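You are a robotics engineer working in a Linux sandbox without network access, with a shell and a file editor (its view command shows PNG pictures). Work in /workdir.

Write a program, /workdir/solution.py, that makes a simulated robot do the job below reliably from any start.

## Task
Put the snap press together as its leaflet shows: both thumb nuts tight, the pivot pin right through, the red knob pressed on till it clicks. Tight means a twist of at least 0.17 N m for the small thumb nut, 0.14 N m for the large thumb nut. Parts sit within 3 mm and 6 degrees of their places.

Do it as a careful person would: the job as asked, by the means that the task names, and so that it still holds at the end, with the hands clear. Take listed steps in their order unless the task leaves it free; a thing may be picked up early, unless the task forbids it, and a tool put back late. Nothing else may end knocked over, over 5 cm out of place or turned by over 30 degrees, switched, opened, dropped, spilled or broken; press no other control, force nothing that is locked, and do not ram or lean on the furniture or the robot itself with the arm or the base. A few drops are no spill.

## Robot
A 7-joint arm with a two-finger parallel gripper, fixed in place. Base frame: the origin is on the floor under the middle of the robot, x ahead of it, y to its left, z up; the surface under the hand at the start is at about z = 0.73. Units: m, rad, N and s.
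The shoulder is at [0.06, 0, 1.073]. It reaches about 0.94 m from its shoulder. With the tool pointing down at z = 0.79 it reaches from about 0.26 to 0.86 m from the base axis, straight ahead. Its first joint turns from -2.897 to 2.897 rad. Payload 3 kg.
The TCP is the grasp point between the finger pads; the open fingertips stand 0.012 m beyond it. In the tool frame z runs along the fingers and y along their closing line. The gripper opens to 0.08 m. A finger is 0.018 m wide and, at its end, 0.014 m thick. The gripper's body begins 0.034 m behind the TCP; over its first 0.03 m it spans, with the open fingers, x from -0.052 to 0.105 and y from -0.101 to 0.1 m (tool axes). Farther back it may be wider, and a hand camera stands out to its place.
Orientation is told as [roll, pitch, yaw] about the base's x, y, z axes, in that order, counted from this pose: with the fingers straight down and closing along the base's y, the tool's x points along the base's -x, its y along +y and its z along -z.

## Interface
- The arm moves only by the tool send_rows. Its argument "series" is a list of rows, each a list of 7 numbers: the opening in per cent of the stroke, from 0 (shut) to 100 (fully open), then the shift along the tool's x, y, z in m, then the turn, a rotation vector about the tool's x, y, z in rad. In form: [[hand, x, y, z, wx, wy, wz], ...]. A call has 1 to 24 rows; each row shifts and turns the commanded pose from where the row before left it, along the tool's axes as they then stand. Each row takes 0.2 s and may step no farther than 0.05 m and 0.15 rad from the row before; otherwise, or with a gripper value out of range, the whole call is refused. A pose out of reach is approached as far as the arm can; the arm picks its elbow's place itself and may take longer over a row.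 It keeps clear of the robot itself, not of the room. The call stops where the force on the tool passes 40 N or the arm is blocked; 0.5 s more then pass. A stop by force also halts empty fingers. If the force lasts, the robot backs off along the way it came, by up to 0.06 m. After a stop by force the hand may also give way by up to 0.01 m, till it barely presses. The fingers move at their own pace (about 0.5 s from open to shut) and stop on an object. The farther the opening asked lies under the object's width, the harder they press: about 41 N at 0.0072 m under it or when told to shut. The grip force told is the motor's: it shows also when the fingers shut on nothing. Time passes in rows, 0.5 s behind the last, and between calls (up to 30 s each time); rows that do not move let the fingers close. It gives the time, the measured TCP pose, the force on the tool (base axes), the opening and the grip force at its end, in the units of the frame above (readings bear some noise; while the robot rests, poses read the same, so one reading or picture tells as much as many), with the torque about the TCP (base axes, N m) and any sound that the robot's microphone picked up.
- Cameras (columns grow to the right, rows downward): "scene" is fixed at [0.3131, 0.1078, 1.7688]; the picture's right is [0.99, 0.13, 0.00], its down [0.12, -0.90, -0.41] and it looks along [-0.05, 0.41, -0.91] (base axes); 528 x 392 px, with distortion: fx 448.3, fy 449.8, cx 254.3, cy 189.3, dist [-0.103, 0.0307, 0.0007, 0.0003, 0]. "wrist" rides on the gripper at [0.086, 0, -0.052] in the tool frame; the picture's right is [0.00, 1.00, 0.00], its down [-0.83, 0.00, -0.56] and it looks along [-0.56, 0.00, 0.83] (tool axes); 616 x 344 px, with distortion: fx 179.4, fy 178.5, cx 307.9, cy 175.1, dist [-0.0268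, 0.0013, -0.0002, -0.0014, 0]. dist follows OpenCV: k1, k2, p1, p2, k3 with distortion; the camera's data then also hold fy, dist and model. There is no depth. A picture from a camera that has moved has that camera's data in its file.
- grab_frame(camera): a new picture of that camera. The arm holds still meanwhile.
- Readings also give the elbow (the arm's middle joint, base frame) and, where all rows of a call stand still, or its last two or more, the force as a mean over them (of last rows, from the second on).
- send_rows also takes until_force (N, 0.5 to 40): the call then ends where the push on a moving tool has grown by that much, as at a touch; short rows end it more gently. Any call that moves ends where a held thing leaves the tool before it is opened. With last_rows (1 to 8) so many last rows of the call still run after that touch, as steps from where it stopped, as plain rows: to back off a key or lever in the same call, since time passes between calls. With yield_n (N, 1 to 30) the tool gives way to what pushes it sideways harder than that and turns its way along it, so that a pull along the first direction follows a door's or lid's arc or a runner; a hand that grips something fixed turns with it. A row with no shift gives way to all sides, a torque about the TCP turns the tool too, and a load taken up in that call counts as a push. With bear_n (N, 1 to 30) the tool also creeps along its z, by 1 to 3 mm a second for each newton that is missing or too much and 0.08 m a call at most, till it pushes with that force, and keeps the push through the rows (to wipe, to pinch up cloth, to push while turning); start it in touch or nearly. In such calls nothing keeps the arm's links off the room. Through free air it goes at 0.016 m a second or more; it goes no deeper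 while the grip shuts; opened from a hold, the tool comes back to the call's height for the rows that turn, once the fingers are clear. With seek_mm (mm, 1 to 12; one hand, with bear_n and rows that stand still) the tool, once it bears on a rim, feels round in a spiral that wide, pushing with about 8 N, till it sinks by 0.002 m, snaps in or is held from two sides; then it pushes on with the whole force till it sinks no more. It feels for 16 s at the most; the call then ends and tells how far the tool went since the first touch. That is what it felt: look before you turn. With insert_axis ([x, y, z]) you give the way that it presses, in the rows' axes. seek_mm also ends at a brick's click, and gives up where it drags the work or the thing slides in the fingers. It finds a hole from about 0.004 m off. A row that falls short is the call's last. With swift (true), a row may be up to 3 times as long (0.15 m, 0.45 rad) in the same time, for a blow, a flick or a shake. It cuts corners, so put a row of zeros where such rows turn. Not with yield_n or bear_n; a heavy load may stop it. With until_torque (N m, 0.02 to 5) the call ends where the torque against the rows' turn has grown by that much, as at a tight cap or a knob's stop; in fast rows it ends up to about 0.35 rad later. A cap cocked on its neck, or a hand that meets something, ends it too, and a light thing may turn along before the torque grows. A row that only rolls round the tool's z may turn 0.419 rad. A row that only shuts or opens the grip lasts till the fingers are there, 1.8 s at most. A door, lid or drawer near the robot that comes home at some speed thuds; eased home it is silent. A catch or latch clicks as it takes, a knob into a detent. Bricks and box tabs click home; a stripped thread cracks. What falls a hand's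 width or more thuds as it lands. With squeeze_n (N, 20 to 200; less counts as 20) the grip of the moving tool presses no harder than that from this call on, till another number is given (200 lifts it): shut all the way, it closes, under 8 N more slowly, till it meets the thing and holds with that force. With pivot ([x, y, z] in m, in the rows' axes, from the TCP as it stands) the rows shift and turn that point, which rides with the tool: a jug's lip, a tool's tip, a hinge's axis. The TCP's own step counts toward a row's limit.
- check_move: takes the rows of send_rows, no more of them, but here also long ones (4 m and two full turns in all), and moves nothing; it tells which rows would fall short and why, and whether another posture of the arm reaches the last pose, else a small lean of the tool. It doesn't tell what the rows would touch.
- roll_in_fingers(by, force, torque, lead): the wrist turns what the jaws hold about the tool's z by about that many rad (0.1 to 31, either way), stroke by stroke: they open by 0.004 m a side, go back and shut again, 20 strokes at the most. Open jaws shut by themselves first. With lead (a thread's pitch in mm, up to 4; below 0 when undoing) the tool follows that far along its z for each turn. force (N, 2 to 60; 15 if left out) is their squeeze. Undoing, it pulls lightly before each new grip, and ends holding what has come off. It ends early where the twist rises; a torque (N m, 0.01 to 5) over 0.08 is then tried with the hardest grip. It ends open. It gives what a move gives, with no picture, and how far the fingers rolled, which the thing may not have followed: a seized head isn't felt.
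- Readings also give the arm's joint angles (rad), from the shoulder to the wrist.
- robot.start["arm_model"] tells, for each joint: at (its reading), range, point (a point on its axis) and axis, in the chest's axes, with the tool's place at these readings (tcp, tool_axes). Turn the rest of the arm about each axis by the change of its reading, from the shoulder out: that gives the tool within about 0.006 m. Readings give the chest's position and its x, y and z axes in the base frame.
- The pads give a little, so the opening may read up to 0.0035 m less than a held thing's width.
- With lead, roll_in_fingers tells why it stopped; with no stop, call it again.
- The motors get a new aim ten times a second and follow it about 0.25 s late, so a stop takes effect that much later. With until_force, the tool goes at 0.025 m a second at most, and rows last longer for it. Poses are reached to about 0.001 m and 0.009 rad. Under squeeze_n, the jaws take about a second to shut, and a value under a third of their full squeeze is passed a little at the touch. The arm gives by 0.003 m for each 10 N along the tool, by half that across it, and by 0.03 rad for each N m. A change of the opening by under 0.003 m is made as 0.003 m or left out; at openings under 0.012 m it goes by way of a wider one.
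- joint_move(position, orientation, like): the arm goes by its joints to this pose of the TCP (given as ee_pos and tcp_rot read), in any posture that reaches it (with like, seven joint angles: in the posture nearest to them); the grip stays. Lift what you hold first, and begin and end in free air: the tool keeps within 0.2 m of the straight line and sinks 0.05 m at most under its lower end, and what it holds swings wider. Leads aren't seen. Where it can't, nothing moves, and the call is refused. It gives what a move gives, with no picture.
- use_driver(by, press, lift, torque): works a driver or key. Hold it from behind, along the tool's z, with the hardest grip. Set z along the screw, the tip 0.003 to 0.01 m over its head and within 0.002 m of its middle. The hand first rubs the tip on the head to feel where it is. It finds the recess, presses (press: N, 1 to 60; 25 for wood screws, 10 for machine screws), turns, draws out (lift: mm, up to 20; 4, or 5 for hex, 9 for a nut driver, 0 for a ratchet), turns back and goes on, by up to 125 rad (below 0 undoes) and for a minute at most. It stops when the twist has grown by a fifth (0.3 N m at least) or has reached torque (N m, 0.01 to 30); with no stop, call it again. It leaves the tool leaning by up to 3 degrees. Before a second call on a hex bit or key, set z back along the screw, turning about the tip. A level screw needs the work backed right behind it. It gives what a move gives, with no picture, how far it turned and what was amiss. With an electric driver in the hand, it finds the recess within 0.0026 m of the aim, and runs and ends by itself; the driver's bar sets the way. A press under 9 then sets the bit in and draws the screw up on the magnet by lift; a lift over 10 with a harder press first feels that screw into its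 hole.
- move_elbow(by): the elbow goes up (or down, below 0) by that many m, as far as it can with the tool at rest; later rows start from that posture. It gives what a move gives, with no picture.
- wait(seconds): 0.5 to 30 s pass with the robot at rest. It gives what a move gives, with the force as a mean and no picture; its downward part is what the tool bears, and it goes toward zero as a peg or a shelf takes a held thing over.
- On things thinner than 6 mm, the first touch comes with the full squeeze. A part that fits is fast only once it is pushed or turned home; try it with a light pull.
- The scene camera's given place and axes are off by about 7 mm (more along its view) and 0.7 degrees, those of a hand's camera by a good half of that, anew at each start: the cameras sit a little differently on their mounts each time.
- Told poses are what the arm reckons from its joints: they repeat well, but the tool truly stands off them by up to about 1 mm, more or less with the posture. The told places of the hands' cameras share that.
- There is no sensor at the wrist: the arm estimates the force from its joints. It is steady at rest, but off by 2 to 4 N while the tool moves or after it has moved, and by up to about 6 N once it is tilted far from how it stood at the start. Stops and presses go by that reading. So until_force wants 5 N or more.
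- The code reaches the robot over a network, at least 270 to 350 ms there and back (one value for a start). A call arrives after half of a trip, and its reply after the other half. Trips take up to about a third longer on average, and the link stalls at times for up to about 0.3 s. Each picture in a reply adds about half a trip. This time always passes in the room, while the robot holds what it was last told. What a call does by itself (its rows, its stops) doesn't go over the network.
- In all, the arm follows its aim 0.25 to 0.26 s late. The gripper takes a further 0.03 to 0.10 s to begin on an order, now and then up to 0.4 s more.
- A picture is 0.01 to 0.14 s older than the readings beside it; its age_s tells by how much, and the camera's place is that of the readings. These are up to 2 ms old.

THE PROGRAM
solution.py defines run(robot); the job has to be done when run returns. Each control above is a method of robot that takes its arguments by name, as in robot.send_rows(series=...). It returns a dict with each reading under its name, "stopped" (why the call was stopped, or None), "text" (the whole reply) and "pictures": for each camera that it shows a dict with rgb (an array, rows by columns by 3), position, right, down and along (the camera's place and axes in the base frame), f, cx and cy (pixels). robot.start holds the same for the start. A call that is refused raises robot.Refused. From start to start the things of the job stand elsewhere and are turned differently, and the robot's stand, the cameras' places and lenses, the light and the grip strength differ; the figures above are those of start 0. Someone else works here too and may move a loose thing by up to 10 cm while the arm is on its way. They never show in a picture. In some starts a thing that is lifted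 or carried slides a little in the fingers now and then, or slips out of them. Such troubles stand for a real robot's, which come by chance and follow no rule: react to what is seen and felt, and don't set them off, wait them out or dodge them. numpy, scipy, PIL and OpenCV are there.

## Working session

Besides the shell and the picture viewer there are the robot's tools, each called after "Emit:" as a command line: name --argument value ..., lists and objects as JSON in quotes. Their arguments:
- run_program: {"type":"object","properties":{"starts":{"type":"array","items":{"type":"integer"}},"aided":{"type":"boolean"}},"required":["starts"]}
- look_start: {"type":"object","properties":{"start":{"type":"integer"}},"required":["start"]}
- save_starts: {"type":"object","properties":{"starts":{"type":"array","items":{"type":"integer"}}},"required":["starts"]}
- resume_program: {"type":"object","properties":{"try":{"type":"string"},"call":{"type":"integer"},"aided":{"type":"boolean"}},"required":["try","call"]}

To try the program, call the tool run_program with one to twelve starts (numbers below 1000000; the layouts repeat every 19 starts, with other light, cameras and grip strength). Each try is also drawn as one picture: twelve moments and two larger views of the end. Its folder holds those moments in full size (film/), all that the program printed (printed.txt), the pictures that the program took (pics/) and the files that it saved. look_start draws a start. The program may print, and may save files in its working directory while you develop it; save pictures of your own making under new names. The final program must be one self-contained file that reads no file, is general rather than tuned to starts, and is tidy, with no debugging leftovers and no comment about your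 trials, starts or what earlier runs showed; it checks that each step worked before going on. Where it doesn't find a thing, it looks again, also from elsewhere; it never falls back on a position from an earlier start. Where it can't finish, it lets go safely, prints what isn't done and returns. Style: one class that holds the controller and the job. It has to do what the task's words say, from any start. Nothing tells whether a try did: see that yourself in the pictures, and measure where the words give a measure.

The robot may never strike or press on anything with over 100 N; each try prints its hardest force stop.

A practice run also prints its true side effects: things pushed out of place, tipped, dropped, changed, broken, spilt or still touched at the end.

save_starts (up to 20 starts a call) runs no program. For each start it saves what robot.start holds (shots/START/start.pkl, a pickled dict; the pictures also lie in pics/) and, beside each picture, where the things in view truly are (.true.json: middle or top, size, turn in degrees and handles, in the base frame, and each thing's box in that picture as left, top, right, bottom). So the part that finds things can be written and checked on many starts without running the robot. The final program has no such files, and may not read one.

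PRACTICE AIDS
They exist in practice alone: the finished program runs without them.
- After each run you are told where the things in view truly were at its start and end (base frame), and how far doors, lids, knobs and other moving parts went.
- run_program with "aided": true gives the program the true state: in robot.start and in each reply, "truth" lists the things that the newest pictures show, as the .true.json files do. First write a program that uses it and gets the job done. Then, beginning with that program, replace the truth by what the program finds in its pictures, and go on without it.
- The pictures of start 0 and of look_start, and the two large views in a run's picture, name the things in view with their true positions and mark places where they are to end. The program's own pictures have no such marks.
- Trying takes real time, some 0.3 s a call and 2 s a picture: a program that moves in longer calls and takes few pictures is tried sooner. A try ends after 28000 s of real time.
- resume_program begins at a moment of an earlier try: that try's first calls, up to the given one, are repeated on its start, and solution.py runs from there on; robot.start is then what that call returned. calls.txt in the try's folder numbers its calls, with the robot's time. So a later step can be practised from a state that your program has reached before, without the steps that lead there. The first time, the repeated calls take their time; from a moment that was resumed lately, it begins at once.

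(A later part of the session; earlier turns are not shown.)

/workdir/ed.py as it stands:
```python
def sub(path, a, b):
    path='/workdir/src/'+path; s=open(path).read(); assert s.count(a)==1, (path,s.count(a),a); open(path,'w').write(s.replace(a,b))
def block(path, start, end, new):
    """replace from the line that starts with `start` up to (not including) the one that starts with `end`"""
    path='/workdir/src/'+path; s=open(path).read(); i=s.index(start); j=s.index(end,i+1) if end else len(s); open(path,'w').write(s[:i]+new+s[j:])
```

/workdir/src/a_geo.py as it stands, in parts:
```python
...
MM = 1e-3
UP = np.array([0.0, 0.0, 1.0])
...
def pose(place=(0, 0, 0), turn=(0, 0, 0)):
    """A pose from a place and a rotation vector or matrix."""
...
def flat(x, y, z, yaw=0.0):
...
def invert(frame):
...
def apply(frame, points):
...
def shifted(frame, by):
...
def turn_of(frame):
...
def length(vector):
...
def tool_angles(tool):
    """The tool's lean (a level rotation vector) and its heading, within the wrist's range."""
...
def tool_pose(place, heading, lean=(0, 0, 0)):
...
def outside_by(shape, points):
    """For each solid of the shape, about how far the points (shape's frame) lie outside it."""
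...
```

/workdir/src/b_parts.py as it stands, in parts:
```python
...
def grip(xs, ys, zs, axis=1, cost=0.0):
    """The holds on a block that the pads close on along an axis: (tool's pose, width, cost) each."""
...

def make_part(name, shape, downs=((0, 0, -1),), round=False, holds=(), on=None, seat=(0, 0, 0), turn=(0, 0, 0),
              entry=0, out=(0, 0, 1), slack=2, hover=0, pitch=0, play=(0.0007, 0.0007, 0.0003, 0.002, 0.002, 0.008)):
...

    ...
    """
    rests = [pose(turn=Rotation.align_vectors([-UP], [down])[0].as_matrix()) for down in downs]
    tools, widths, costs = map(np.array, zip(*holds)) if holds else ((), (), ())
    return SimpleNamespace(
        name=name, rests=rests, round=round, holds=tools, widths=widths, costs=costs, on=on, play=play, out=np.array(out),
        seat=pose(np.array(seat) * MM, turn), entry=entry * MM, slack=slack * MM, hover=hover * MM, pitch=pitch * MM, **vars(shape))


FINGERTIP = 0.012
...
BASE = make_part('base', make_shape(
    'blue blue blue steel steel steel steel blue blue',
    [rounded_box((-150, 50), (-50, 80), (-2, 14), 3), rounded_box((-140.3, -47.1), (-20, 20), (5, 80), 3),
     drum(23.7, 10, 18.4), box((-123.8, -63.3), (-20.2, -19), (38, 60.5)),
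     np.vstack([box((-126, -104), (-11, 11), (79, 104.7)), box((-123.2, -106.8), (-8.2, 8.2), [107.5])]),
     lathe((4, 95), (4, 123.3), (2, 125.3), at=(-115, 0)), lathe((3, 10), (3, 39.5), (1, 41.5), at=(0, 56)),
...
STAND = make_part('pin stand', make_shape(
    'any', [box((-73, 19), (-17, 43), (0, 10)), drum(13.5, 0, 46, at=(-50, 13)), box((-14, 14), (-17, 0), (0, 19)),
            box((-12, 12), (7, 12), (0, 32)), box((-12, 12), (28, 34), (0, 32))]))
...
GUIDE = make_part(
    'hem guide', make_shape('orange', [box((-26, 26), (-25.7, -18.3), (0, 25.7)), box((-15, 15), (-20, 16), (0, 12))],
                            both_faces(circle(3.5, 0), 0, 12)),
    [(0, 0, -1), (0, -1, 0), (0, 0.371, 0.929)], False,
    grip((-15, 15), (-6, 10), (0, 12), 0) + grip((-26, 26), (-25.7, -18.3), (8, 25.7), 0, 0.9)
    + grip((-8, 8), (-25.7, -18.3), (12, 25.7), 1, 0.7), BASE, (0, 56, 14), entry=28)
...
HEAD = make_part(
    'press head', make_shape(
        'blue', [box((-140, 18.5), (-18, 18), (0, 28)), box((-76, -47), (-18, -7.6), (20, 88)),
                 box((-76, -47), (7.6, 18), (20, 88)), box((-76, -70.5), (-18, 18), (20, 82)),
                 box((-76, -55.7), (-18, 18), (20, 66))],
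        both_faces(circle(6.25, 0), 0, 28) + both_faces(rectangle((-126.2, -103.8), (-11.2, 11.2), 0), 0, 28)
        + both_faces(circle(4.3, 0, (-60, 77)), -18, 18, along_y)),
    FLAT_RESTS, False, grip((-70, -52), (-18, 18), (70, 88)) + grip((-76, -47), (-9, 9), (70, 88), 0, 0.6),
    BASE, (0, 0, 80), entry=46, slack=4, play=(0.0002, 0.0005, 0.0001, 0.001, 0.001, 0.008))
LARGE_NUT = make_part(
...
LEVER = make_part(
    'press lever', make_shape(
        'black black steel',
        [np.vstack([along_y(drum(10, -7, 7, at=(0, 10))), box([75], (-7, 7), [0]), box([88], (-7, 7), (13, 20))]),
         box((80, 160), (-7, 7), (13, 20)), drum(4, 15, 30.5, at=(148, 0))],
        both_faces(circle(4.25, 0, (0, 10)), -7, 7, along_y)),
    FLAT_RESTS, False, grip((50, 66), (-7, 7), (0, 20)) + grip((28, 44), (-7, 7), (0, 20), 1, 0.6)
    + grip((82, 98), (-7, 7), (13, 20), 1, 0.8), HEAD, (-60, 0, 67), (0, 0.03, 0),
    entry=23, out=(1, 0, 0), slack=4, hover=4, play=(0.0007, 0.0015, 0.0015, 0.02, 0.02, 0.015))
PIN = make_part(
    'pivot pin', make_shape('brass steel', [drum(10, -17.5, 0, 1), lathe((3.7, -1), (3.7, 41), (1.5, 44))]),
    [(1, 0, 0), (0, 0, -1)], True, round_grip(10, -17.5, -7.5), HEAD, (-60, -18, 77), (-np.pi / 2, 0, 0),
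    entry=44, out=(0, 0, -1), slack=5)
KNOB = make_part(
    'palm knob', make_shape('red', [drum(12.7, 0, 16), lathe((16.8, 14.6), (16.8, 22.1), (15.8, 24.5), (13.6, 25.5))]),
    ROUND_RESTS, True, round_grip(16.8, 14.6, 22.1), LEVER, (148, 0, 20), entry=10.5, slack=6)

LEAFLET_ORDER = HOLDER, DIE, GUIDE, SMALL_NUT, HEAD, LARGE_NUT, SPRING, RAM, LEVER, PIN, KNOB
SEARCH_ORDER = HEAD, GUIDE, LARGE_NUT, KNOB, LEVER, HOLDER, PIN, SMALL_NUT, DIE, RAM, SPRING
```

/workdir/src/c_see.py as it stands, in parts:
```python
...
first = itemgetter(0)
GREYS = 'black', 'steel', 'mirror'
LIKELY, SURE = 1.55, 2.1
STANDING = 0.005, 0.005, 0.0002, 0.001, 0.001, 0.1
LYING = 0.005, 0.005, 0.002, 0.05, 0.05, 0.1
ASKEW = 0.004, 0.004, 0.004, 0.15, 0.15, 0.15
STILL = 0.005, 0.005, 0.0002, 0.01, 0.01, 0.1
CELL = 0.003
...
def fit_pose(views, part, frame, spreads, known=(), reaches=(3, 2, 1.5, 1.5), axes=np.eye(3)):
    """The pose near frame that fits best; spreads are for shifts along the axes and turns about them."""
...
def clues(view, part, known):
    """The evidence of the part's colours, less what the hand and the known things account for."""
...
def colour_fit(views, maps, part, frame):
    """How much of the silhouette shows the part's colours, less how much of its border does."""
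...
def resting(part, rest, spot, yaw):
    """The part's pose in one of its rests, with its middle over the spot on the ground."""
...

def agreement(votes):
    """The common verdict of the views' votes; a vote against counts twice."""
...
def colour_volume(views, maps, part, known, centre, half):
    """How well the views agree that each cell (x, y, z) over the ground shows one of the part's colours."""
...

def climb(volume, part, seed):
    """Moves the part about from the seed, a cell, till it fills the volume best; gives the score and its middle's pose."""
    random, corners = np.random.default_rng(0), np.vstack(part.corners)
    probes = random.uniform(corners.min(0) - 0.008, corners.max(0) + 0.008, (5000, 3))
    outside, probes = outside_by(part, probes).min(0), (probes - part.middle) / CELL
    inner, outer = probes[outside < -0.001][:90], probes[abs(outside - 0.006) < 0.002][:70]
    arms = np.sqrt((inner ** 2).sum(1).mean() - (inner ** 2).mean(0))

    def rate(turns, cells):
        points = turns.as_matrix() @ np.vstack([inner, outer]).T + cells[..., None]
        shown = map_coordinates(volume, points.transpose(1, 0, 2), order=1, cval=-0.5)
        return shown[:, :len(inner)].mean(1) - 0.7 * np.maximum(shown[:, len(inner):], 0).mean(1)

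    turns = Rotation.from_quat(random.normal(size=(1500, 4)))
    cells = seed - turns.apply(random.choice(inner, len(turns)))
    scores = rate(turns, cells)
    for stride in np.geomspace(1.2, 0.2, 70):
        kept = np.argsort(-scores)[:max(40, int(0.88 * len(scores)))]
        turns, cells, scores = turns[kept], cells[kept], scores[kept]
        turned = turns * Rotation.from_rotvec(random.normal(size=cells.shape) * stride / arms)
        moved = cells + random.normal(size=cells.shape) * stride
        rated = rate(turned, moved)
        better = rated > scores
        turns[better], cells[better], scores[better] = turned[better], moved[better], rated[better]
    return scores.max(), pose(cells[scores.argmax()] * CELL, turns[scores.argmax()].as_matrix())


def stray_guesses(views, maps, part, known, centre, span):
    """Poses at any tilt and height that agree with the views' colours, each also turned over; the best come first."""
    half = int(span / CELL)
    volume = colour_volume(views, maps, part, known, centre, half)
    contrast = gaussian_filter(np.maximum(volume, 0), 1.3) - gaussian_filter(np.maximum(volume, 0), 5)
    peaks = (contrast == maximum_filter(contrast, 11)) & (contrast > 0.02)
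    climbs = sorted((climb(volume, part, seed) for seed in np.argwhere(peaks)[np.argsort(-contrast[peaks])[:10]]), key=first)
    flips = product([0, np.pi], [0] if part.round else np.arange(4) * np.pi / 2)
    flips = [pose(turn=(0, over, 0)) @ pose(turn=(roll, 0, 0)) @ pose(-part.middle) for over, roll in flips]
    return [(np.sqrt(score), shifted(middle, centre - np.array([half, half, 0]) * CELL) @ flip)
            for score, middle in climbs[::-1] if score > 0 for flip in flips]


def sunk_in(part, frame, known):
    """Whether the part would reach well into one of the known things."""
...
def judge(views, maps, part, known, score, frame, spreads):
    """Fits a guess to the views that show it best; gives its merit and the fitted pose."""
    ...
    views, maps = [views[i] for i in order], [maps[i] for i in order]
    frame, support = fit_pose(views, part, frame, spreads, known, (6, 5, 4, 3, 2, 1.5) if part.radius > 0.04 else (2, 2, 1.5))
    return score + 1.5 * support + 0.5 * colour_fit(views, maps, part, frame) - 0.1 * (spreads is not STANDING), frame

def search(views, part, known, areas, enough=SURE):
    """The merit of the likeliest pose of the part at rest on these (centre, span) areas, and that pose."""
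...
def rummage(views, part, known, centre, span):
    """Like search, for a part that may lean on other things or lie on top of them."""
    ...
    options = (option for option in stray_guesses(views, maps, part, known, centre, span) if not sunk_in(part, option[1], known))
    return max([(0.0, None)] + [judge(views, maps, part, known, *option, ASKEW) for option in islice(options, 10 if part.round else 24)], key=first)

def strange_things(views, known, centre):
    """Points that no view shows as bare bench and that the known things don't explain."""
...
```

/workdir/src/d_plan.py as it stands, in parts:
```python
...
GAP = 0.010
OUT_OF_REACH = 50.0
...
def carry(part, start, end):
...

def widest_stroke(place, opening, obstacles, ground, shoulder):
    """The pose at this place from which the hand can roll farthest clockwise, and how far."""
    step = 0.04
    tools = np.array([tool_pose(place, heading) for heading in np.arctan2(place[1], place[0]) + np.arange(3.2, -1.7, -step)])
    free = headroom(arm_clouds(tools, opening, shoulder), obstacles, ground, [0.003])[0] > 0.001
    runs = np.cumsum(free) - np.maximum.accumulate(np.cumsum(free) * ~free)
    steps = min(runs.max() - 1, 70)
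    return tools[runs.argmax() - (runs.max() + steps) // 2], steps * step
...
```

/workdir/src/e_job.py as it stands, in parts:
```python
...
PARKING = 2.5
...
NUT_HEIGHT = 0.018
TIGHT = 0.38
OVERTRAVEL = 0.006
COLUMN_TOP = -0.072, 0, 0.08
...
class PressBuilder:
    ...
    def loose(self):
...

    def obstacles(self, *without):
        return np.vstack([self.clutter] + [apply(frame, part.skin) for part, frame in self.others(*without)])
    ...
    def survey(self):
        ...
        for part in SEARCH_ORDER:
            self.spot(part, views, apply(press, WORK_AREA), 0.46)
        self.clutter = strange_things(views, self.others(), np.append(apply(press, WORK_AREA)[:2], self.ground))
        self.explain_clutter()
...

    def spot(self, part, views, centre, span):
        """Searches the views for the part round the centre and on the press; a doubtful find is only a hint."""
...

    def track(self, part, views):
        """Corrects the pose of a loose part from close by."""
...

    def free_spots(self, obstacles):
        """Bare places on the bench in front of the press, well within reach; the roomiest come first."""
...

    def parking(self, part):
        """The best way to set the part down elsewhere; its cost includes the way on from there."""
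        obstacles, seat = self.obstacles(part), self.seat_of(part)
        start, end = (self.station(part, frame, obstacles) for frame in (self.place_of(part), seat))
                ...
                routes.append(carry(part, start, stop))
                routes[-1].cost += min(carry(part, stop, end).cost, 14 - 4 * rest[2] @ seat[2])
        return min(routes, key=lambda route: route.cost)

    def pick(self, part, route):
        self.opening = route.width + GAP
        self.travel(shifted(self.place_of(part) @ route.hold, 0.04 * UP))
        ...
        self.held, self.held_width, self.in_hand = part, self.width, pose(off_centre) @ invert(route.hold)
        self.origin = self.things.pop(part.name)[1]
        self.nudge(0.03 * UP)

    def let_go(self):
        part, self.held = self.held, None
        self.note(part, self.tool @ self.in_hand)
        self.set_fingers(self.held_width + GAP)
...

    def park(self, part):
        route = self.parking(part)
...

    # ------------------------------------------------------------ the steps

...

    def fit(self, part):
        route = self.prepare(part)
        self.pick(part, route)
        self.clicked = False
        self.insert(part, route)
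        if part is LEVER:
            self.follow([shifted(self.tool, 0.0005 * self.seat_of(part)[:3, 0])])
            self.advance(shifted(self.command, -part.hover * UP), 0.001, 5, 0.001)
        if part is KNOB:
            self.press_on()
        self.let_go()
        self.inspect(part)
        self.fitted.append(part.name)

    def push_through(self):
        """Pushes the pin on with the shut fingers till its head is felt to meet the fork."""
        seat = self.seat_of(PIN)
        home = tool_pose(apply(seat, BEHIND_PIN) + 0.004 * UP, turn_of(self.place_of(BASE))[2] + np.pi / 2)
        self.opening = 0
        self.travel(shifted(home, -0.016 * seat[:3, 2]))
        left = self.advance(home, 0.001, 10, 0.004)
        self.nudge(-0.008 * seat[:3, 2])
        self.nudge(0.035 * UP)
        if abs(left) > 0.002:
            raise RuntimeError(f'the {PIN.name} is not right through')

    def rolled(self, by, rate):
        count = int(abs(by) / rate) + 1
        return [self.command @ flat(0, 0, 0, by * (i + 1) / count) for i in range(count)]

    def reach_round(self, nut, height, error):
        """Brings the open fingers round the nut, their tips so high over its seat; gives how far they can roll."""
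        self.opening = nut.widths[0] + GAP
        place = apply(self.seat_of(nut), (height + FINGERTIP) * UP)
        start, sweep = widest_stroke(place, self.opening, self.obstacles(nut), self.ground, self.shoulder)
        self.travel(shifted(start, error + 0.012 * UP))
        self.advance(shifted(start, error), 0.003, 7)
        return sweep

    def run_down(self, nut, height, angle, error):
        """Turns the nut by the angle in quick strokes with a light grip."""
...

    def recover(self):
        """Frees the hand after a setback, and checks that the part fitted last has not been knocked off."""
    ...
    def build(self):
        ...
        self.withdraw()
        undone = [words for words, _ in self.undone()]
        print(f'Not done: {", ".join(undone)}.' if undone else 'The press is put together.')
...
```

```bash
cd /workdir && python3 - <<'EOF'
exec(open('ed.py').read())
block('c_see.py','def climb(','def sunk_in(','''def climb(volume, part, seed):
    """Moves the part about from the seed, a cell, till it fills the volume best.

    Gives the (score, pose) pairs of the end, and of the part turned over there in all ways that score about as well.
    """
    random, corners = np.random.default_rng(0), np.vstack(part.corners)
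    probes = random.uniform(corners.min(0) - 0.008, corners.max(0) + 0.008, (5000, 3))
    outside = outside_by(part, probes).min(0)
    centre = probes[outside < 0].mean(0)
    inner, outer = ((probes[among][:80] - centre) / CELL for among in (outside < -0.001, abs(outside - 0.006) < 0.002))
    arms = np.sqrt((inner ** 2).sum(1).mean() - (inner ** 2).mean(0))

    def rate(turns, cells):
        points = turns.as_matrix() @ np.vstack([inner, outer]).T + cells[..., None]
        shown = map_coordinates(volume, points.transpose(1, 0, 2), order=1, cval=-0.5)
        return shown[:, :len(inner)].mean(1) - 0.7 * np.maximum(shown[:, len(inner):], 0).mean(1)

    def improve(turns, cells, strides, nimble):
        scores = rate(turns, cells)
        for stride in strides:
            kept = np.argsort(-scores)[:max(100, int(0.92 * len(scores)))]
            turns, cells, scores = turns[kept], cells[kept], scores[kept]
            turned = turns * Rotation.from_rotvec(random.normal(size=cells.shape) * stride / arms * nimble)
            moved = cells + random.normal(size=cells.shape) * stride
            rated = rate(turned, moved)
            better = rated > scores
            turns[better], cells[better], scores[better] = turned[better], moved[better], rated[better]
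        return turns, cells, scores

    turns = Rotation.from_quat(random.normal(size=(1500, 4)))
    turns, cells, scores = improve(turns, seed - turns.apply(random.choice(inner, 1500)), np.geomspace(1.5, 0.2, 70), 1)
    flips = Rotation.create_group('I' if part.round else 'O')
    if part.round:
        flips = flips[np.unique(flips.apply(UP).round(3) + 0.0, axis=0, return_index=True)[1]]
    best = scores.argmax()
    turns, cells, scores = improve(turns[best] * flips, cells[[best] * len(flips)], np.geomspace(1, 0.2, 40), 0.1)
    return [(np.sqrt(score), pose(cell * CELL, turn) @ pose(-centre))
            for score, cell, turn in zip(scores, cells, turns.as_matrix()) if score > max(0.6 * scores.max(), 0.1)]


def stray_guesses(views, maps, part, known, centre, span):
    """Poses at any tilt and height that agree with the views' colours; the best come first."""
    half = int(span / CELL)
    volume = colour_volume(views, maps, part, known, centre, half)
    contrast = gaussian_filter(np.maximum(volume, 0), 1.3) - gaussian_filter(np.maximum(volume, 0), 5)
    peaks = (contrast == maximum_filter(contrast, 11)) & (contrast > 0.02)
    seeds = np.argwhere(peaks)[np.argsort(-contrast[peaks])[:10]]
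    return sorted(((score, shifted(frame, centre - np.array([half, half, 0]) * CELL))
                   for seed in seeds for score, frame in climb(volume, part, seed)), key=first, reverse=True)


''')
sub('c_see.py',"for option in islice(options, 10 if part.round else 24)]","for option in islice(options, 36)]")
sub('c_see.py',"ASKEW = 0.004, 0.004, 0.004, 0.15, 0.15, 0.15","ASKEW = 0.004, 0.004, 0.004, 0.3, 0.3, 0.3")
sub('c_see.py','''    frame, support = fit_pose(views, part, frame, spreads, known, (6, 5, 4, 3, 2, 1.5) if part.radius > 0.04 else (2, 2, 1.5))
''','''    reaches = (6, 5, 4, 3, 2, 1.5) if part.radius > 0.04 else (4, 3, 3, 2, 2, 1.5) if spreads is ASKEW else (2, 2, 1.5)
    frame, support = fit_pose(views, part, frame, spreads, known, reaches)
''')
EOF
(python3 t14.py 017_start21 > o1.txt 2>&1 & python3 t14.py 017_start24 > o2.txt 2>&1; wait); cat o1.txt o2.txt; python3 t11.py
```

```text
press head       rest 2.57 0.0mm 0/0deg 2s | free 2.29 0.1mm 0/0deg 18s
hem guide        rest 2.71 0.0mm 0/0deg 2s | free 2.58 0.2mm 1/1deg 12s
large thumb nut  rest 2.89 0.0mm 0/0deg 1s | free 2.49 0.1mm 0/0deg 10s
palm knob        rest 2.95 0.0mm 0/0deg 1s | free 2.52 0.6mm 0/0deg 8s
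press lever      rest 2.53 0.0mm 0/0deg 7s | free 2.38 0.1mm 1/1deg 13s
die holder       rest 2.82 0.0mm 0/0deg 1s | free 2.44 0.7mm 179/0deg 11s
pivot pin        rest 1.95 0.1mm 0/0deg 1s | free 0.79 188.2mm 153/0deg 12s
small thumb nut  rest 2.89 0.0mm 0/0deg 1s | free 2.49 0.3mm 1/0deg 7s
lower die        rest 2.47 0.0mm 0/0deg 0s | free 2.23 0.2mm 1/0deg 5s
press ram        rest 2.35 0.0mm 0/0deg 1s | free 2.08 0.3mm 1/0deg 8s
return spring    rest 2.47 0.3mm 0/0deg 1s | free 2.25 0.5mm 3/0deg 11s
press head       rest 2.55 0.0mm 0/0deg 4s | free 2.37 0.0mm 0/0deg 12s
hem guide        rest 2.91 0.0mm 0/0deg 2s | free 2.58 0.2mm 1/1deg 7s
large thumb nut  rest 2.98 0.0mm 0/0deg 1s | free 2.57 0.0mm 1/0deg 5s
palm knob        rest 2.68 0.0mm 0/0deg 1s | free 2.37 0.1mm 1/0deg 6s
press lever      rest 2.49 0.0mm 0/0deg 6s | free 2.42 0.1mm 1/1deg 14s
die holder       rest 2.89 0.0mm 0/0deg 0s | free 2.60 0.3mm 179/0deg 11s
pivot pin        rest 0.00 None 0s | free 1.10 128.0mm 83/0deg 10s
small thumb nut  rest 2.82 0.0mm 0/0deg 1s | free 2.43 0.0mm 0/0deg 9s
lower die        rest 2.82 0.0mm 0/0deg 1s | free 2.49 0.1mm 1/0deg 8s
press ram        rest 2.44 0.0mm 0/0deg 5s | free 2.21 0.2mm 1/0deg 16s
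return spring    rest 2.61 0.1mm 0/0deg 1s | free 2.36 0.6mm 3/0deg 12s
017_start20 3 rest 1.19 1.7s free 1.99 [-0.14  2.25 -1.77] 112.0 7.0s
017_start20 9 rest 1.38 3.9s free 1.98 [-3.31  2.05  1.09] 117.0 16.8s
017_start19 3 rest 1.56 1.3s free 1.71 [-11.49  -7.84  -1.89] 78.0 7.2s
017_start19 9 rest 1.82 4.4s free 1.81 [ 1.65  1.18 -0.64] 110.0 17.9s
```

```bash
cd /workdir && python3 - <<'EOF'
exec(open('ed.py').read())
block('c_see.py','def rummage(','def strange_things(','''def rummage(views, part, known, centre, span):
    """Like search, for a part that may lean on other things or lie on top of them."""
    maps, best = [clues(view, part, known) for view in views], (0.0, None)
    options = (option for option in stray_guesses(views, maps, part, known, centre, span) if not sunk_in(part, option[1], known))
    for score, frame in islice(options, 32):
        best = max(best, (*judge(views, maps, part, known, score, frame, ASKEW), score), key=first)
    if best[0] and part.radius > 0.03:
        middle, score = best[1] @ pose(part.middle), best[2]
        along = np.eye(3)[np.ptp(part.skin, axis=0).argmax()]
        for by, over in product(np.linspace(-0.015, 0.015, 7), (0, np.pi)):
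            frame = middle @ pose(by * along, (0, over, 0)) @ pose(-part.middle)
            best = max(best, judge(views, maps, part, known, score, frame, ASKEW), key=first)
    return best[:2]


''')
EOF
python3 t11.py
```

```text
017_start20 3 rest 1.19 2.9s free 1.99 [-0.14  2.25 -1.77] 112.0 8.1s
017_start20 9 rest 1.38 3.8s free 1.98 [-3.31  2.05  1.09] 117.0 20.1s
017_start19 3 rest 1.56 1.3s free 1.86 [ 0.26  0.72 -2.53] 69.0 7.5s
017_start19 9 rest 1.82 3.7s free 2.13 [ 0.38 -0.27 -1.32] 73.0 19.2s
```

```bash
cd /workdir && python3 - <<'EOF'
exec(open('ed.py').read())
# ---- parts
sub('b_parts.py','''    rests = [pose(turn=Rotation.align_vectors([-UP], [down])[0].as_matrix()) for down in downs]
    tools, widths, costs = map(np.array, zip(*holds)) if holds else ((), (), ())
    return SimpleNamespace(
        name=name, rests=rests, round=round, holds=tools, widths=widths, costs=costs, on=on, play=play, out=np.array(out),
        seat=pose(np.array(seat) * MM, turn), entry=entry * MM, slack=slack * MM, hover=hover * MM, pitch=pitch * MM, **vars(shape))
''','''    rests = [pose(turn=Rotation.align_vectors([-UP], [down])[0].as_matrix()) for down in downs]
    part = SimpleNamespace(
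        name=name, rests=rests, round=round, on=on, seat=pose(np.array(seat) * MM, turn), play=play, out=np.array(out),
        entry=entry * MM, slack=slack * MM, hover=hover * MM, pitch=pitch * MM, **vars(shape))
    return with_holds(part, holds) if holds else part
''')
sub('b_parts.py','def make_part(','''def with_holds(part, holds):
    tools, widths, costs = map(np.array, zip(*holds))
    return SimpleNamespace(**{**vars(part), 'holds': tools, 'widths': widths, 'costs': costs})


def make_part(''')
sub('b_parts.py',"FLAT_RESTS, False, grip((-70, -52), (-18, 18), (70, 88)) + grip((-76, -47), (-9, 9), (70, 88), 0, 0.6),",
 "FLAT_RESTS, False, grip((-70, -52), (-18, 18), (70, 88)) + grip((-76, -47), (-9, 9), (70, 88), 0, 0.6)\n    + grip((-76, -47), (-18, 18), (40, 42), 0, 1.0),")
sub('b_parts.py',"+ grip((82, 98), (-7, 7), (13, 20), 1, 0.8), HEAD,","+ grip((82, 98), (-7, 7), (13, 20), 1, 0.8) + grip((50, 66), (-7, 7), (0, 20), 2), HEAD,")
sub('b_parts.py',"LEAFLET_ORDER = ",'''ROLLED = {HEAD.name: with_holds(HEAD, grip((-76, -47), (-9, 9), (70, 88), 0)),
          LEVER.name: with_holds(LEVER, grip((144, 152), (-4, 4), (32, 33), 0))}
LEAFLET_ORDER = ''')
# ---- planning
sub('d_plan.py','def widest_stroke(','''def rolling_over(part, frame):
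    """The poses of a part as it rolls about its lower edge, from its side till it would drop onto its foot."""
    side = np.sign(frame[2, 1])
    edge = frame @ flat(0, -side * part.skin[:, 1].max(), 0)
    return [edge @ pose(turn=(-side * angle, 0, 0)) @ invert(edge) @ frame for angle in np.linspace(0, 1.26, 19)]


def widest_stroke(''')
sub('d_plan.py','''    step = 0.04
''','''    step = 0.02
''')
sub('d_plan.py',"obstacles, ground, [0.003])[0] > 0.001","obstacles, ground, [0.002])[0] > 0.0005")
sub('d_plan.py',"steps = min(runs.max() - 1, 70)","steps = min(runs.max() - 1, 140)")
sub('c_see.py','def agreement(','''def at_rest(part, frame, ground):
    """Whether the part lies on level ground of this height in one of its rests."""
    return any(abs(rest[2, 2] - frame[2, 2]) < 0.08 and abs(apply(resting(part, rest, ground * UP, 0), part.middle)[2]
                                                           - apply(frame, part.middle)[2]) < 0.002 for rest in part.rests)


def agreement(''')
block('c_see.py','def rummage(','    for score, frame in islice(options, 32)','''def rummage(views, part, known, centre, span, seats=()):
    """Like search, for a part that may lean on other things, lie on top of them or sit at one of the seats."""
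    maps, best = [clues(view, part, known) for view in views], (0.0, None)
    options = [(0.6, seat) for seat in seats]
    options += [option for option in stray_guesses(views, maps, part, known, centre, span) if not sunk_in(part, option[1], known)]
''')
sub('c_see.py',"islice(options, 32)","options[:32]")
sub('c_see.py',"LIKELY, SURE = 1.55, 2.1","LIKELY, PROBABLE, SURE = 1.55, 1.9, 2.1")
# ---- job
sub('e_job.py',"TIGHT = 0.38\n","SNUG, TIGHT = 0.26, 0.38\nIN_STAND = 0.02\n")
sub('e_job.py','''            self.spot(part, views, apply(press, WORK_AREA), 0.46)
''','''            self.spot(part, views, apply(press, WORK_AREA), 0.46, PROBABLE, SURE)
''')
block('e_job.py','    def spot(','    def track(','''    def spot(self, part, views, centre, span, needed, enough=np.inf):
        """Searches the views for the part round the centre and on the press; a doubtful find is only a hint."""
        centre, known = np.append(centre[:2], self.ground), self.others(part, part is PIN and STAND)
        areas = [(centre, span), (apply(self.place_of(BASE), PLATE_TOP), 0.1)]
        if part is PIN:
            areas.append((centre + IN_STAND * UP, span))
        merit, frame = search(views, part, known, areas, enough)
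        if merit < enough:
            seats = [shifted(seat, seat[:3, :3] @ part.out * part.entry * share)
                     for seat in [self.seat_of(part)] for share in (0, 0.5) if self.is_due(part)]
            merit, frame = max((merit, frame), rummage(views, part, known, centre, min(span, 0.3), seats), key=first)
        if merit >= needed:
            self.note(part, frame)
            if part is PIN and at_rest(part, frame, self.ground + IN_STAND) and abs(frame[2, 2]) < 0.1:
                self.note(STAND, flat(*frame[:2, 3], self.ground, np.arctan2(-frame[0, 2], frame[1, 2])))
        elif merit > 0:
            self.hints[part.name] = apply(frame, part.middle)

    def review(self, views, centre):
        """Forgets the loose parts near the centre that the views show to be gone."""
        for part in self.loose():
            frame, known = self.place_of(part), self.others(part)
            if length(frame[:3, 3] - centre) < 0.2 and colour_fit(views, [clues(view, part, known) for view in views], part, frame) < -0.1:
                self.lose(part, apply(frame, part.middle), 'has been moved')

    def find(self, part):
        """Looks for a missing part: from close by where there is a hint of it, and all over the bench."""
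        views = []
        for close, needed in (True, PROBABLE), (False, PROBABLE), (True, LIKELY):
            centre = self.hints.pop(part.name, None) if close else apply(self.place_of(BASE), WORK_AREA)
            if centre is not None:
                views += self.look_round(centre) if close else self.look_over(self.place_of(BASE))
                self.review(views, centre)
                self.spot(part, views, centre, 0.2 if close else 0.6, needed)
            if part.name in self.things:
                self.explain_clutter()
                return
        raise RuntimeError(f'the {part.name} is not in sight')

''')
sub('e_job.py','''    def obstacles(self''','''    def is_due(self, part):
        return part is LEAFLET_ORDER[len(self.fitted) - 1]

    def is_seated(self, part):
        offset = invert(self.seat_of(part)) @ self.place_of(part)
        askew = 1 - offset[2, 2] if part.round else 3 - np.trace(offset[:3, :3])
        return self.is_due(part) and length(offset[:3, 3]) < part.slack and askew < 0.005

    def obstacles(self''')
sub('e_job.py','''                routes[-1].cost += min(carry(part, stop, end).cost, 14 - 4 * rest[2] @ seat[2])
''','''                routes[-1].cost += min(carry(part, stop, end).cost, self.rolling(part, stop.frame, obstacles).cost,
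                                       14 - 4 * rest[2] @ seat[2])
''')
sub('e_job.py','''    def free_spots(''','''    def rolling(self, part, frame, obstacles):
        """The best way to roll a long part onto its foot, if it lies on its side at this pose."""
        if part.name not in ROLLED or abs(frame[2, 1]) < 0.995:
            return SimpleNamespace(cost=OUT_OF_REACH)
        part = ROLLED[part.name]
        return carry(part, *(self.station(part, stage, obstacles) for stage in rolling_over(part, frame)[::18]))

    def free_spots(''')
sub('e_job.py',"    def pick(self, part, route):\n","    def grasp(self, part, route):\n")
sub('e_job.py','''        self.origin = self.things.pop(part.name)[1]
        self.nudge(0.03 * UP)
''','''        self.origin = self.things.pop(part.name)[1]

    def pick(self, part, route):
        self.grasp(part, route)
        self.nudge(0.03 * UP)
''')
block('e_job.py','    def park(','    # ------------------------------------------------------------ the steps','''    def park(self, part, route):
        self.pick(part, route)
        self.set_down(route.goal)

    def roll_over(self, part, route):
        self.grasp(part, route)
        self.follow([shifted(frame @ invert(self.in_hand), 0.0005 * UP) for frame in rolling_over(part, self.origin)])
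        self.let_go()
        frame = self.place_of(part)
        self.note(part, resting(part, part.rests[0], np.append(apply(frame, [part.middle[0], 0, 0])[:2], self.ground),
                                np.arctan2(frame[1, 0], frame[0, 0])))

    def make_room(self, part):
        """Sets the part aside if it isn't flat on the bench, or if the parts before it would shut it in."""
        frame, obstacles = self.place_of(part), self.obstacles(part)
        before = [apply(self.seat_of(other), other.skin) for other in LEAFLET_ORDER[:LEAFLET_ORDER.index(part)]]
        now, later = ((part.costs + self.station(part, frame, np.vstack([obstacles, *more])).costs).min() for more in ([], before))
        settled = at_rest(part, frame, self.ground) or part is PIN and at_rest(part, frame, self.ground + IN_STAND)
        if later > now + PARKING or not (settled or self.is_seated(part)):
            route = self.parking(part)
            if route.cost < OUT_OF_REACH:
                self.park(part, route)

    def prepare(self, part):
        """The way to the seat, after changing whatever hinders it much: a neighbour's place, or the part's own lie."""
        for _ in range(5):
            route = self.plan(part)
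            if route.cost < PARKING + 1:
                return route
            roll = self.rolling(part, self.place_of(part), self.obstacles(part))
            if roll.cost < min(route.cost, 10):
                self.roll_over(part, roll)
                continue
            ends = np.array([self.place_of(part)[:3, 3], self.seat_of(part)[:3, 3]])
            options = [(self.parking(part).cost, part)]
            options += [(min(self.plan(part, other).cost, self.parking(part, other).cost + PARKING) + 0.5, other) for other in self.loose()
                        if other is not part and length(ends - self.place_of(other)[:3, 3]).min() < 0.13 + other.radius]
            cost, other = min(options, key=first)
            if route.cost < min(cost + PARKING, OUT_OF_REACH):
                return route
            aside = self.parking(other)
            if max(cost, aside.cost) >= OUT_OF_REACH:
                raise self.lose(part, ends[0], 'lies where the hand cannot get at it')
            self.park(other, aside)
        raise RuntimeError(f'there is no way to bring the {part.name} to its seat')

''')
sub('e_job.py','''    def parking(self, part):
        """The best way to set the part down elsewhere; its cost includes the way on from there."""
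        obstacles, seat = self.obstacles(part), self.seat_of(part)''','''    def parking(self, part, *without):
        """The best way to set the part down elsewhere; its cost includes the way on from there."""
        obstacles, seat = self.obstacles(part, *without), self.seat_of(part)''')
block('e_job.py','    def fit(self, part):','    def recover(','''    def fit(self, part):
        if not self.is_seated(part) or part is KNOB and not self.clicked:
            route = self.prepare(part)
            self.pick(part, route)
            self.clicked = False
            self.insert(part, route)
            if part is LEVER:
                self.follow([shifted(self.tool, 0.0005 * self.seat_of(part)[:3, 0])])
                self.advance(shifted(self.command, -part.hover * UP), 0.001, 5, 0.001)
            if part is KNOB:
                self.press_on()
            self.let_go()
            self.inspect(part)
        self.fitted.append(part.name)

    def push_through(self, pin):
        """Pushes the pin on with the shut fingers till its head is felt to meet the fork."""
        seat = self.seat_of(pin)
        home = tool_pose(apply(seat, BEHIND_PIN) + 0.004 * UP, turn_of(self.place_of(BASE))[2] + np.pi / 2)
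        self.opening = 0
        self.travel(shifted(home, -0.016 * seat[:3, 2]))
        left = self.advance(home, 0.001, 10, 0.004)
        self.nudge(-0.008 * seat[:3, 2])
        self.nudge(0.035 * UP)
        if abs(left) > 0.002:
            raise RuntimeError(f'the {pin.name} is not right through')
        self.fastened.append(pin.name)

    def rolled(self, by, rate):
        count = int(abs(by) / rate) + 1
        return [self.command @ flat(0, 0, 0, by * (i + 1) / count) for i in range(count)]

    def reach_round(self, nut, height, gap, error):
        """Brings the open fingers round the nut, their tips so high over its seat; gives how far they can roll."""
        self.opening = nut.widths[0] + gap
        place = apply(self.seat_of(nut), (height + FINGERTIP) * UP)
        start, sweep = widest_stroke(place, self.opening, self.obstacles(nut), self.ground, self.shoulder)
        self.travel(shifted(start, error + 0.012 * UP))
        self.advance(shifted(start, error), 0.003, 7)
        return sweep

    def run_down(self, nut, height, angle, error):
        """Turns the nut by the angle in quick strokes with a light grip."""
        sweep = self.reach_round(nut, height, GAP, error)
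        forth = [self.command] + self.rolled(sweep, 0.4)
        poses = forth + forth[-1:] * 2 + forth[::-1] + forth[:1] * 2
        openings = [nut.widths[0] - 0.004] * (len(forth) + 2) + [self.opening] * (len(forth) + 2)
        count = int(angle / sweep) + 1
        self.follow(poses * count, openings * count)

    def resists(self, sweep, torque, strokes):
        """Makes slow strokes with the full grip, so many at the most; tells whether the torque stopped two of them."""
        start, opening, stops = self.command, self.opening, 0
        for _ in range(strokes):
            self.set_fingers(0)
            stopped = self.follow(self.rolled(min(sweep, 0.7), 0.04), until_torque=torque)
            stops += 'torque' in (stopped or '')
            self.set_fingers(opening)
            self.glide(start)
            if stops == 2:
                return True
        return False

    def wrench(self, nut, error):
        """Draws a nut that is snug well over the tight twist, or as far as the pads hold; tells whether it did."""
        sweep = self.reach_round(nut, NUT_HEIGHT / 2, GAP / 2, error)
        return self.resists(sweep, SNUG, 6) and (self.resists(sweep, TIGHT, 6) or self.resists(sweep, SNUG, 5))

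    def tighten(self, nut):
        for _ in range(10):
            proud, error = self.inspect(nut)
            feed = np.clip(proud + 0.0005, 0.0005, 0.002)
            self.run_down(nut, NUT_HEIGHT + max(proud - feed, 0) - 0.0036, 2 * np.pi * feed / nut.pitch, error)
            tight = proud < feed and self.wrench(nut, error)
            self.nudge(0.035 * UP)
            if tight and self.inspect(nut)[0] < 0.001:
                self.fastened.append(nut.name)
                return
        raise RuntimeError(f'the {nut.name} does not get tight')

    # ------------------------------------------------------------ the whole job

    def undone(self):
        """The (method, part) steps that are still to do, in the leaflet's order."""
        steps = []
        for part in LEAFLET_ORDER:
            if part.name not in self.fitted:
                steps.append((self.fit, part))
            if (part.pitch or part is PIN) and part.name not in self.fastened:
                steps.append((self.tighten if part.pitch else self.push_through, part))
        return steps

    def work(self):
        if BASE.name not in self.things:
            self.survey()
        while missing := [part for part in SEARCH_ORDER if part.name not in self.things]:
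            self.find(missing[0])
        for part in self.loose():
            self.make_room(part)
        for step, part in self.undone():
            step(part)

''')
sub('e_job.py',"undone = [words for words, _ in self.undone()]","undone = [f'{step.__name__} the {part.name}'.replace('_', ' ') for step, part in self.undone()]")
EOF
python3 mk.py final && cat > t15.py <<'EOF'
exec(open('dev.py').read())
# can the planner bring each part to its seat from each stable rest?
run=sys.argv[1]
import re
L=open(f'runs/{run}/log.txt').read()
ns=sorted(int(f[-8:-4]) for f in glob.glob(f'runs/{run}/look_*.pkl'))
rng=np.random.default_rng(1)
for part in LEAFLET_ORDER:
    k=int(re.findall(rf'== fit {part.name} state (\d+)',L)[0])
    me,_=look(run,[n for n in ns if n>k][0]);me.shunned=[]
    rests=list(part.rests[1:])
    if part is GUIDE: rests+=[pose(turn=Rotation.align_vectors([-UP],[(s*.952,.305,0)])[0].as_matrix()) for s in (1,-1)]
    if part is PIN: rests=part.rests
    if part is LEVER: rests+=[pose(turn=Rotation.align_vectors([-UP],[(-.07,0,1)])[0].as_matrix())]
    for rest in rests:
        spot=me.free_spots(me.obstacles(part))[40];F=resting(part,rest,spot,rng.uniform(0,6.28));me.note(part,F);out=[];t=time.time()
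        def lean(F,r): return round(np.degrees(length(tool_angles(F@r.hold)[0])))
        def park(p,r): out.append(f'park {p.name[:9]} {r.cost:.1f} ({lean(me.place_of(p),r)},{lean(r.goal,r)}) z{r.goal[2,2]:.1f}');me.note(p,r.goal)
        def roll(p,r):
            out.append(f'roll {r.cost:.1f} ({lean(me.place_of(p),r)},{lean(r.goal,r)})');f=r.goal
            me.note(p,resting(p,p.rests[0],np.append(apply(f,[p.middle[0],0,0])[:2],me.ground),np.arctan2(f[1,0],f[0,0])))
        me.park,me.roll_over=park,roll
        try: r=me.prepare(part);out.append(f'direct {r.cost:.1f} ({lean(me.place_of(part),r)},{lean(r.goal,r)})')
        except RuntimeError as e: out.append(str(e))
        print(part.name,(-rest[2,:3]).round(1),'; '.join(out),f'{time.time()-t:.0f}s',flush=True)
EOF
(python3 t15.py 017_start21 > o1.txt 2>&1 & python3 t15.py 017_start22 > o2.txt 2>&1; wait); cat o1.txt o2.txt
```

```text
die holder [ 1. -0. -0.] park return sp 0.7 (10,10) z1.0; direct 6.8 (60,30) 33s
die holder [ 0. -0.  1.] park die holde 15.3 (30,60) z0.0; direct 7.0 (60,30) 41s
lower die [ 1. -0. -0.] park lower die 17.4 (20,20) z0.0; park lower die 17.2 (10,10) z0.0; park lower die 17.1 (10,10) z0.0; park lower die 17.1 (10,10) z0.0; park lower die 17.1 (10,10) z0.0; there is no way to bring the lower die to its seat 68s
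hem guide [-0. -1. -0.] park hem guide 8.2 (40,50) z1.0; direct 1.5 (10,10) 15s
hem guide [0.  0.4 0.9] park hem guide 18.8 (12,12) z-0.9; park hem guide 18.6 (12,12) z-0.9; park hem guide 18.6 (12,12) z-0.9; park hem guide 18.6 (12,12) z-0.9; park hem guide 18.6 (12,12) z-0.9; there is no way to bring the hem guide to its seat 67s
hem guide [ 1.   0.3 -0. ] the hem guide lies where the hand cannot get at it 13s
hem guide [-1.   0.3 -0. ] the hem guide lies where the hand cannot get at it 13s
small thumb nut [ 1. -0. -0.] park pivot pin 2.0 (10,10) z0.0; direct 9.6 (60,30) 14s
small thumb nut [ 0. -0.  1.] park small thu 19.5 (10,10) z-1.0; park small thu 19.1 (10,10) z-1.0; park small thu 19.1 (10,10) z-1.0; park small thu 19.1 (10,10) z-1.0; park small thu 19.1 (10,10) z-1.0; there is no way to bring the small thumb nut to its seat 18s
press head [ 0.  1. -0.] roll 3.3 (40,32); direct 0.5 (10,10) 0s
press head [-0. -1. -0.] roll 3.7 (30,42); direct 0.6 (10,10) 0s
large thumb nut [ 1. -0. -0.] direct 6.6 (30,60) 4s
large thumb nut [ 0. -0.  1.] park large thu 19.3 (10,10) z-1.0; park large thu 18.9 (10,10) z-1.0; park large thu 18.9 (10,10) z-1.0; park large thu 18.9 (10,10) z-1.0; park large thu 18.9 (10,10) z-1.0; there is no way to bring the large thumb nut to its seat 39s
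return spring [ 1. -0. -0.] direct 5.7 (50,40) 1s
press ram [ 1.  -0.  -0.1] direct 5.3 (46,40) 6s
press ram [ 0. -0.  1.] park press ram 12.5 (40,54) z0.1; direct 5.3 (46,40) 29s
press lever [ 0.  1. -0.] roll 5.7 (20,52); direct 0.7 (10,12) 0s
press lever [-0. -1. -0.] roll 5.9 (40,32); direct 0.2 (10,8) 0s
press lever [-0.1 -0.   1. ] the press lever lies where the hand cannot get at it 6s
pivot pin [ 1. -0. -0.] direct 3.0 (0,0) 0s
pivot pin [-0. -0. -1.] park pivot pin 19.8 (30,30) z1.0; park pivot pin 19.8 (30,30) z1.0; park pivot pin 19.8 (30,30) z1.0; park pivot pin 19.8 (30,30) z1.0; park pivot pin 19.8 (30,30) z1.0; there is no way to bring the pivot pin to its seat 15s
palm knob [ 1. -0. -0.] direct 5.2 (50,41) 1s
palm knob [ 0. -0.  1.] park palm knob 19.0 (10,10) z-1.0; park palm knob 18.9 (10,10) z-1.0; park palm knob 18.9 (10,10) z-1.0; park palm knob 18.9 (10,10) z-1.0; park palm knob 18.9 (10,10) z-1.0; there is no way to bring the palm knob to its seat 20s
die holder [ 1. -0. -0.] direct 6.8 (60,30) 17s
die holder [ 0. -0.  1.] park die holde 14.5 (30,60) z0.0; direct 6.8 (60,30) 33s
lower die [ 1. -0. -0.] park lower die 16.2 (10,10) z0.0; park lower die 16.1 (0,0) z0.0; park lower die 16.1 (0,0) z0.0; park lower die 16.1 (0,0) z0.0; park lower die 16.1 (0,0) z0.0; there is no way to bring the lower die to its seat 50s
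hem guide [-0. -1. -0.] park hem guide 9.4 (40,50) z1.0; direct 2.6 (0,0) 10s
hem guide [0.  0.4 0.9] park hem guide 18.1 (2,2) z-0.9; park hem guide 17.9 (2,2) z-0.9; park hem guide 17.9 (2,2) z-0.9; park hem guide 17.9 (2,2) z-0.9; park hem guide 17.9 (2,2) z-0.9; there is no way to bring the hem guide to its seat 31s
hem guide [ 1.   0.3 -0. ] the hem guide lies where the hand cannot get at it 13s
hem guide [-1.   0.3 -0. ] the hem guide lies where the hand cannot get at it 12s
small thumb nut [ 1. -0. -0.] park small thu 9.3 (60,30) z1.0; direct 0.9 (0,0) 5s
small thumb nut [ 0. -0.  1.] park small thu 18.3 (0,0) z-1.0; park small thu 18.5 (10,10) z-1.0; park small thu 18.5 (10,10) z-1.0; park small thu 18.5 (10,10) z-1.0; park small thu 18.5 (10,10) z-1.0; there is no way to bring the small thumb nut to its seat 24s
press head [ 0.  1. -0.] roll 3.7 (30,42); direct 0.1 (0,0) 0s
press head [-0. -1. -0.] roll 3.2 (40,32); direct 0.0 (0,0) 0s
large thumb nut [ 1. -0. -0.] direct 6.2 (60,30) 3s
large thumb nut [ 0. -0.  1.] park large thu 18.3 (0,0) z-1.0; park large thu 18.5 (10,10) z-1.0; park large thu 18.5 (10,10) z-1.0; park large thu 18.5 (10,10) z-1.0; park large thu 18.5 (10,10) z-1.0; there is no way to bring the large thumb nut to its seat 27s
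return spring [ 1. -0. -0.] direct 5.7 (50,40) 1s
press ram [ 1.  -0.  -0.1] direct 5.8 (46,40) 10s
press ram [ 0. -0.  1.] park press ram 13.0 (40,54) z0.1; direct 5.8 (46,40) 29s
press lever [ 0.  1. -0.] roll 5.9 (40,32); direct 0.3 (10,12) 0s
press lever [-0. -1. -0.] roll 5.0 (20,52); direct 0.4 (10,12) 0s
press lever [-0.1 -0.   1. ] the press lever lies where the hand cannot get at it 4s
pivot pin [ 1. -0. -0.] direct 2.6 (0,0) 0s
pivot pin [-0. -0. -1.] park pivot pin 19.8 (30,30) z1.0; park pivot pin 19.8 (30,30) z1.0; park pivot pin 19.8 (30,30) z1.0; park pivot pin 19.8 (30,30) z1.0; park pivot pin 19.8 (30,30) z1.0; there is no way to bring the pivot pin to its seat 12s
palm knob [ 1. -0. -0.] direct 5.0 (50,39) 1s
palm knob [ 0. -0.  1.] park palm knob 18.9 (10,10) z-1.0; park palm knob 18.9 (10,10) z-1.0; park palm knob 18.9 (10,10) z-1.0; park palm knob 18.9 (10,10) z-1.0; park palm knob 18.9 (10,10) z-1.0; there is no way to bring the palm knob to its seat 15s
```

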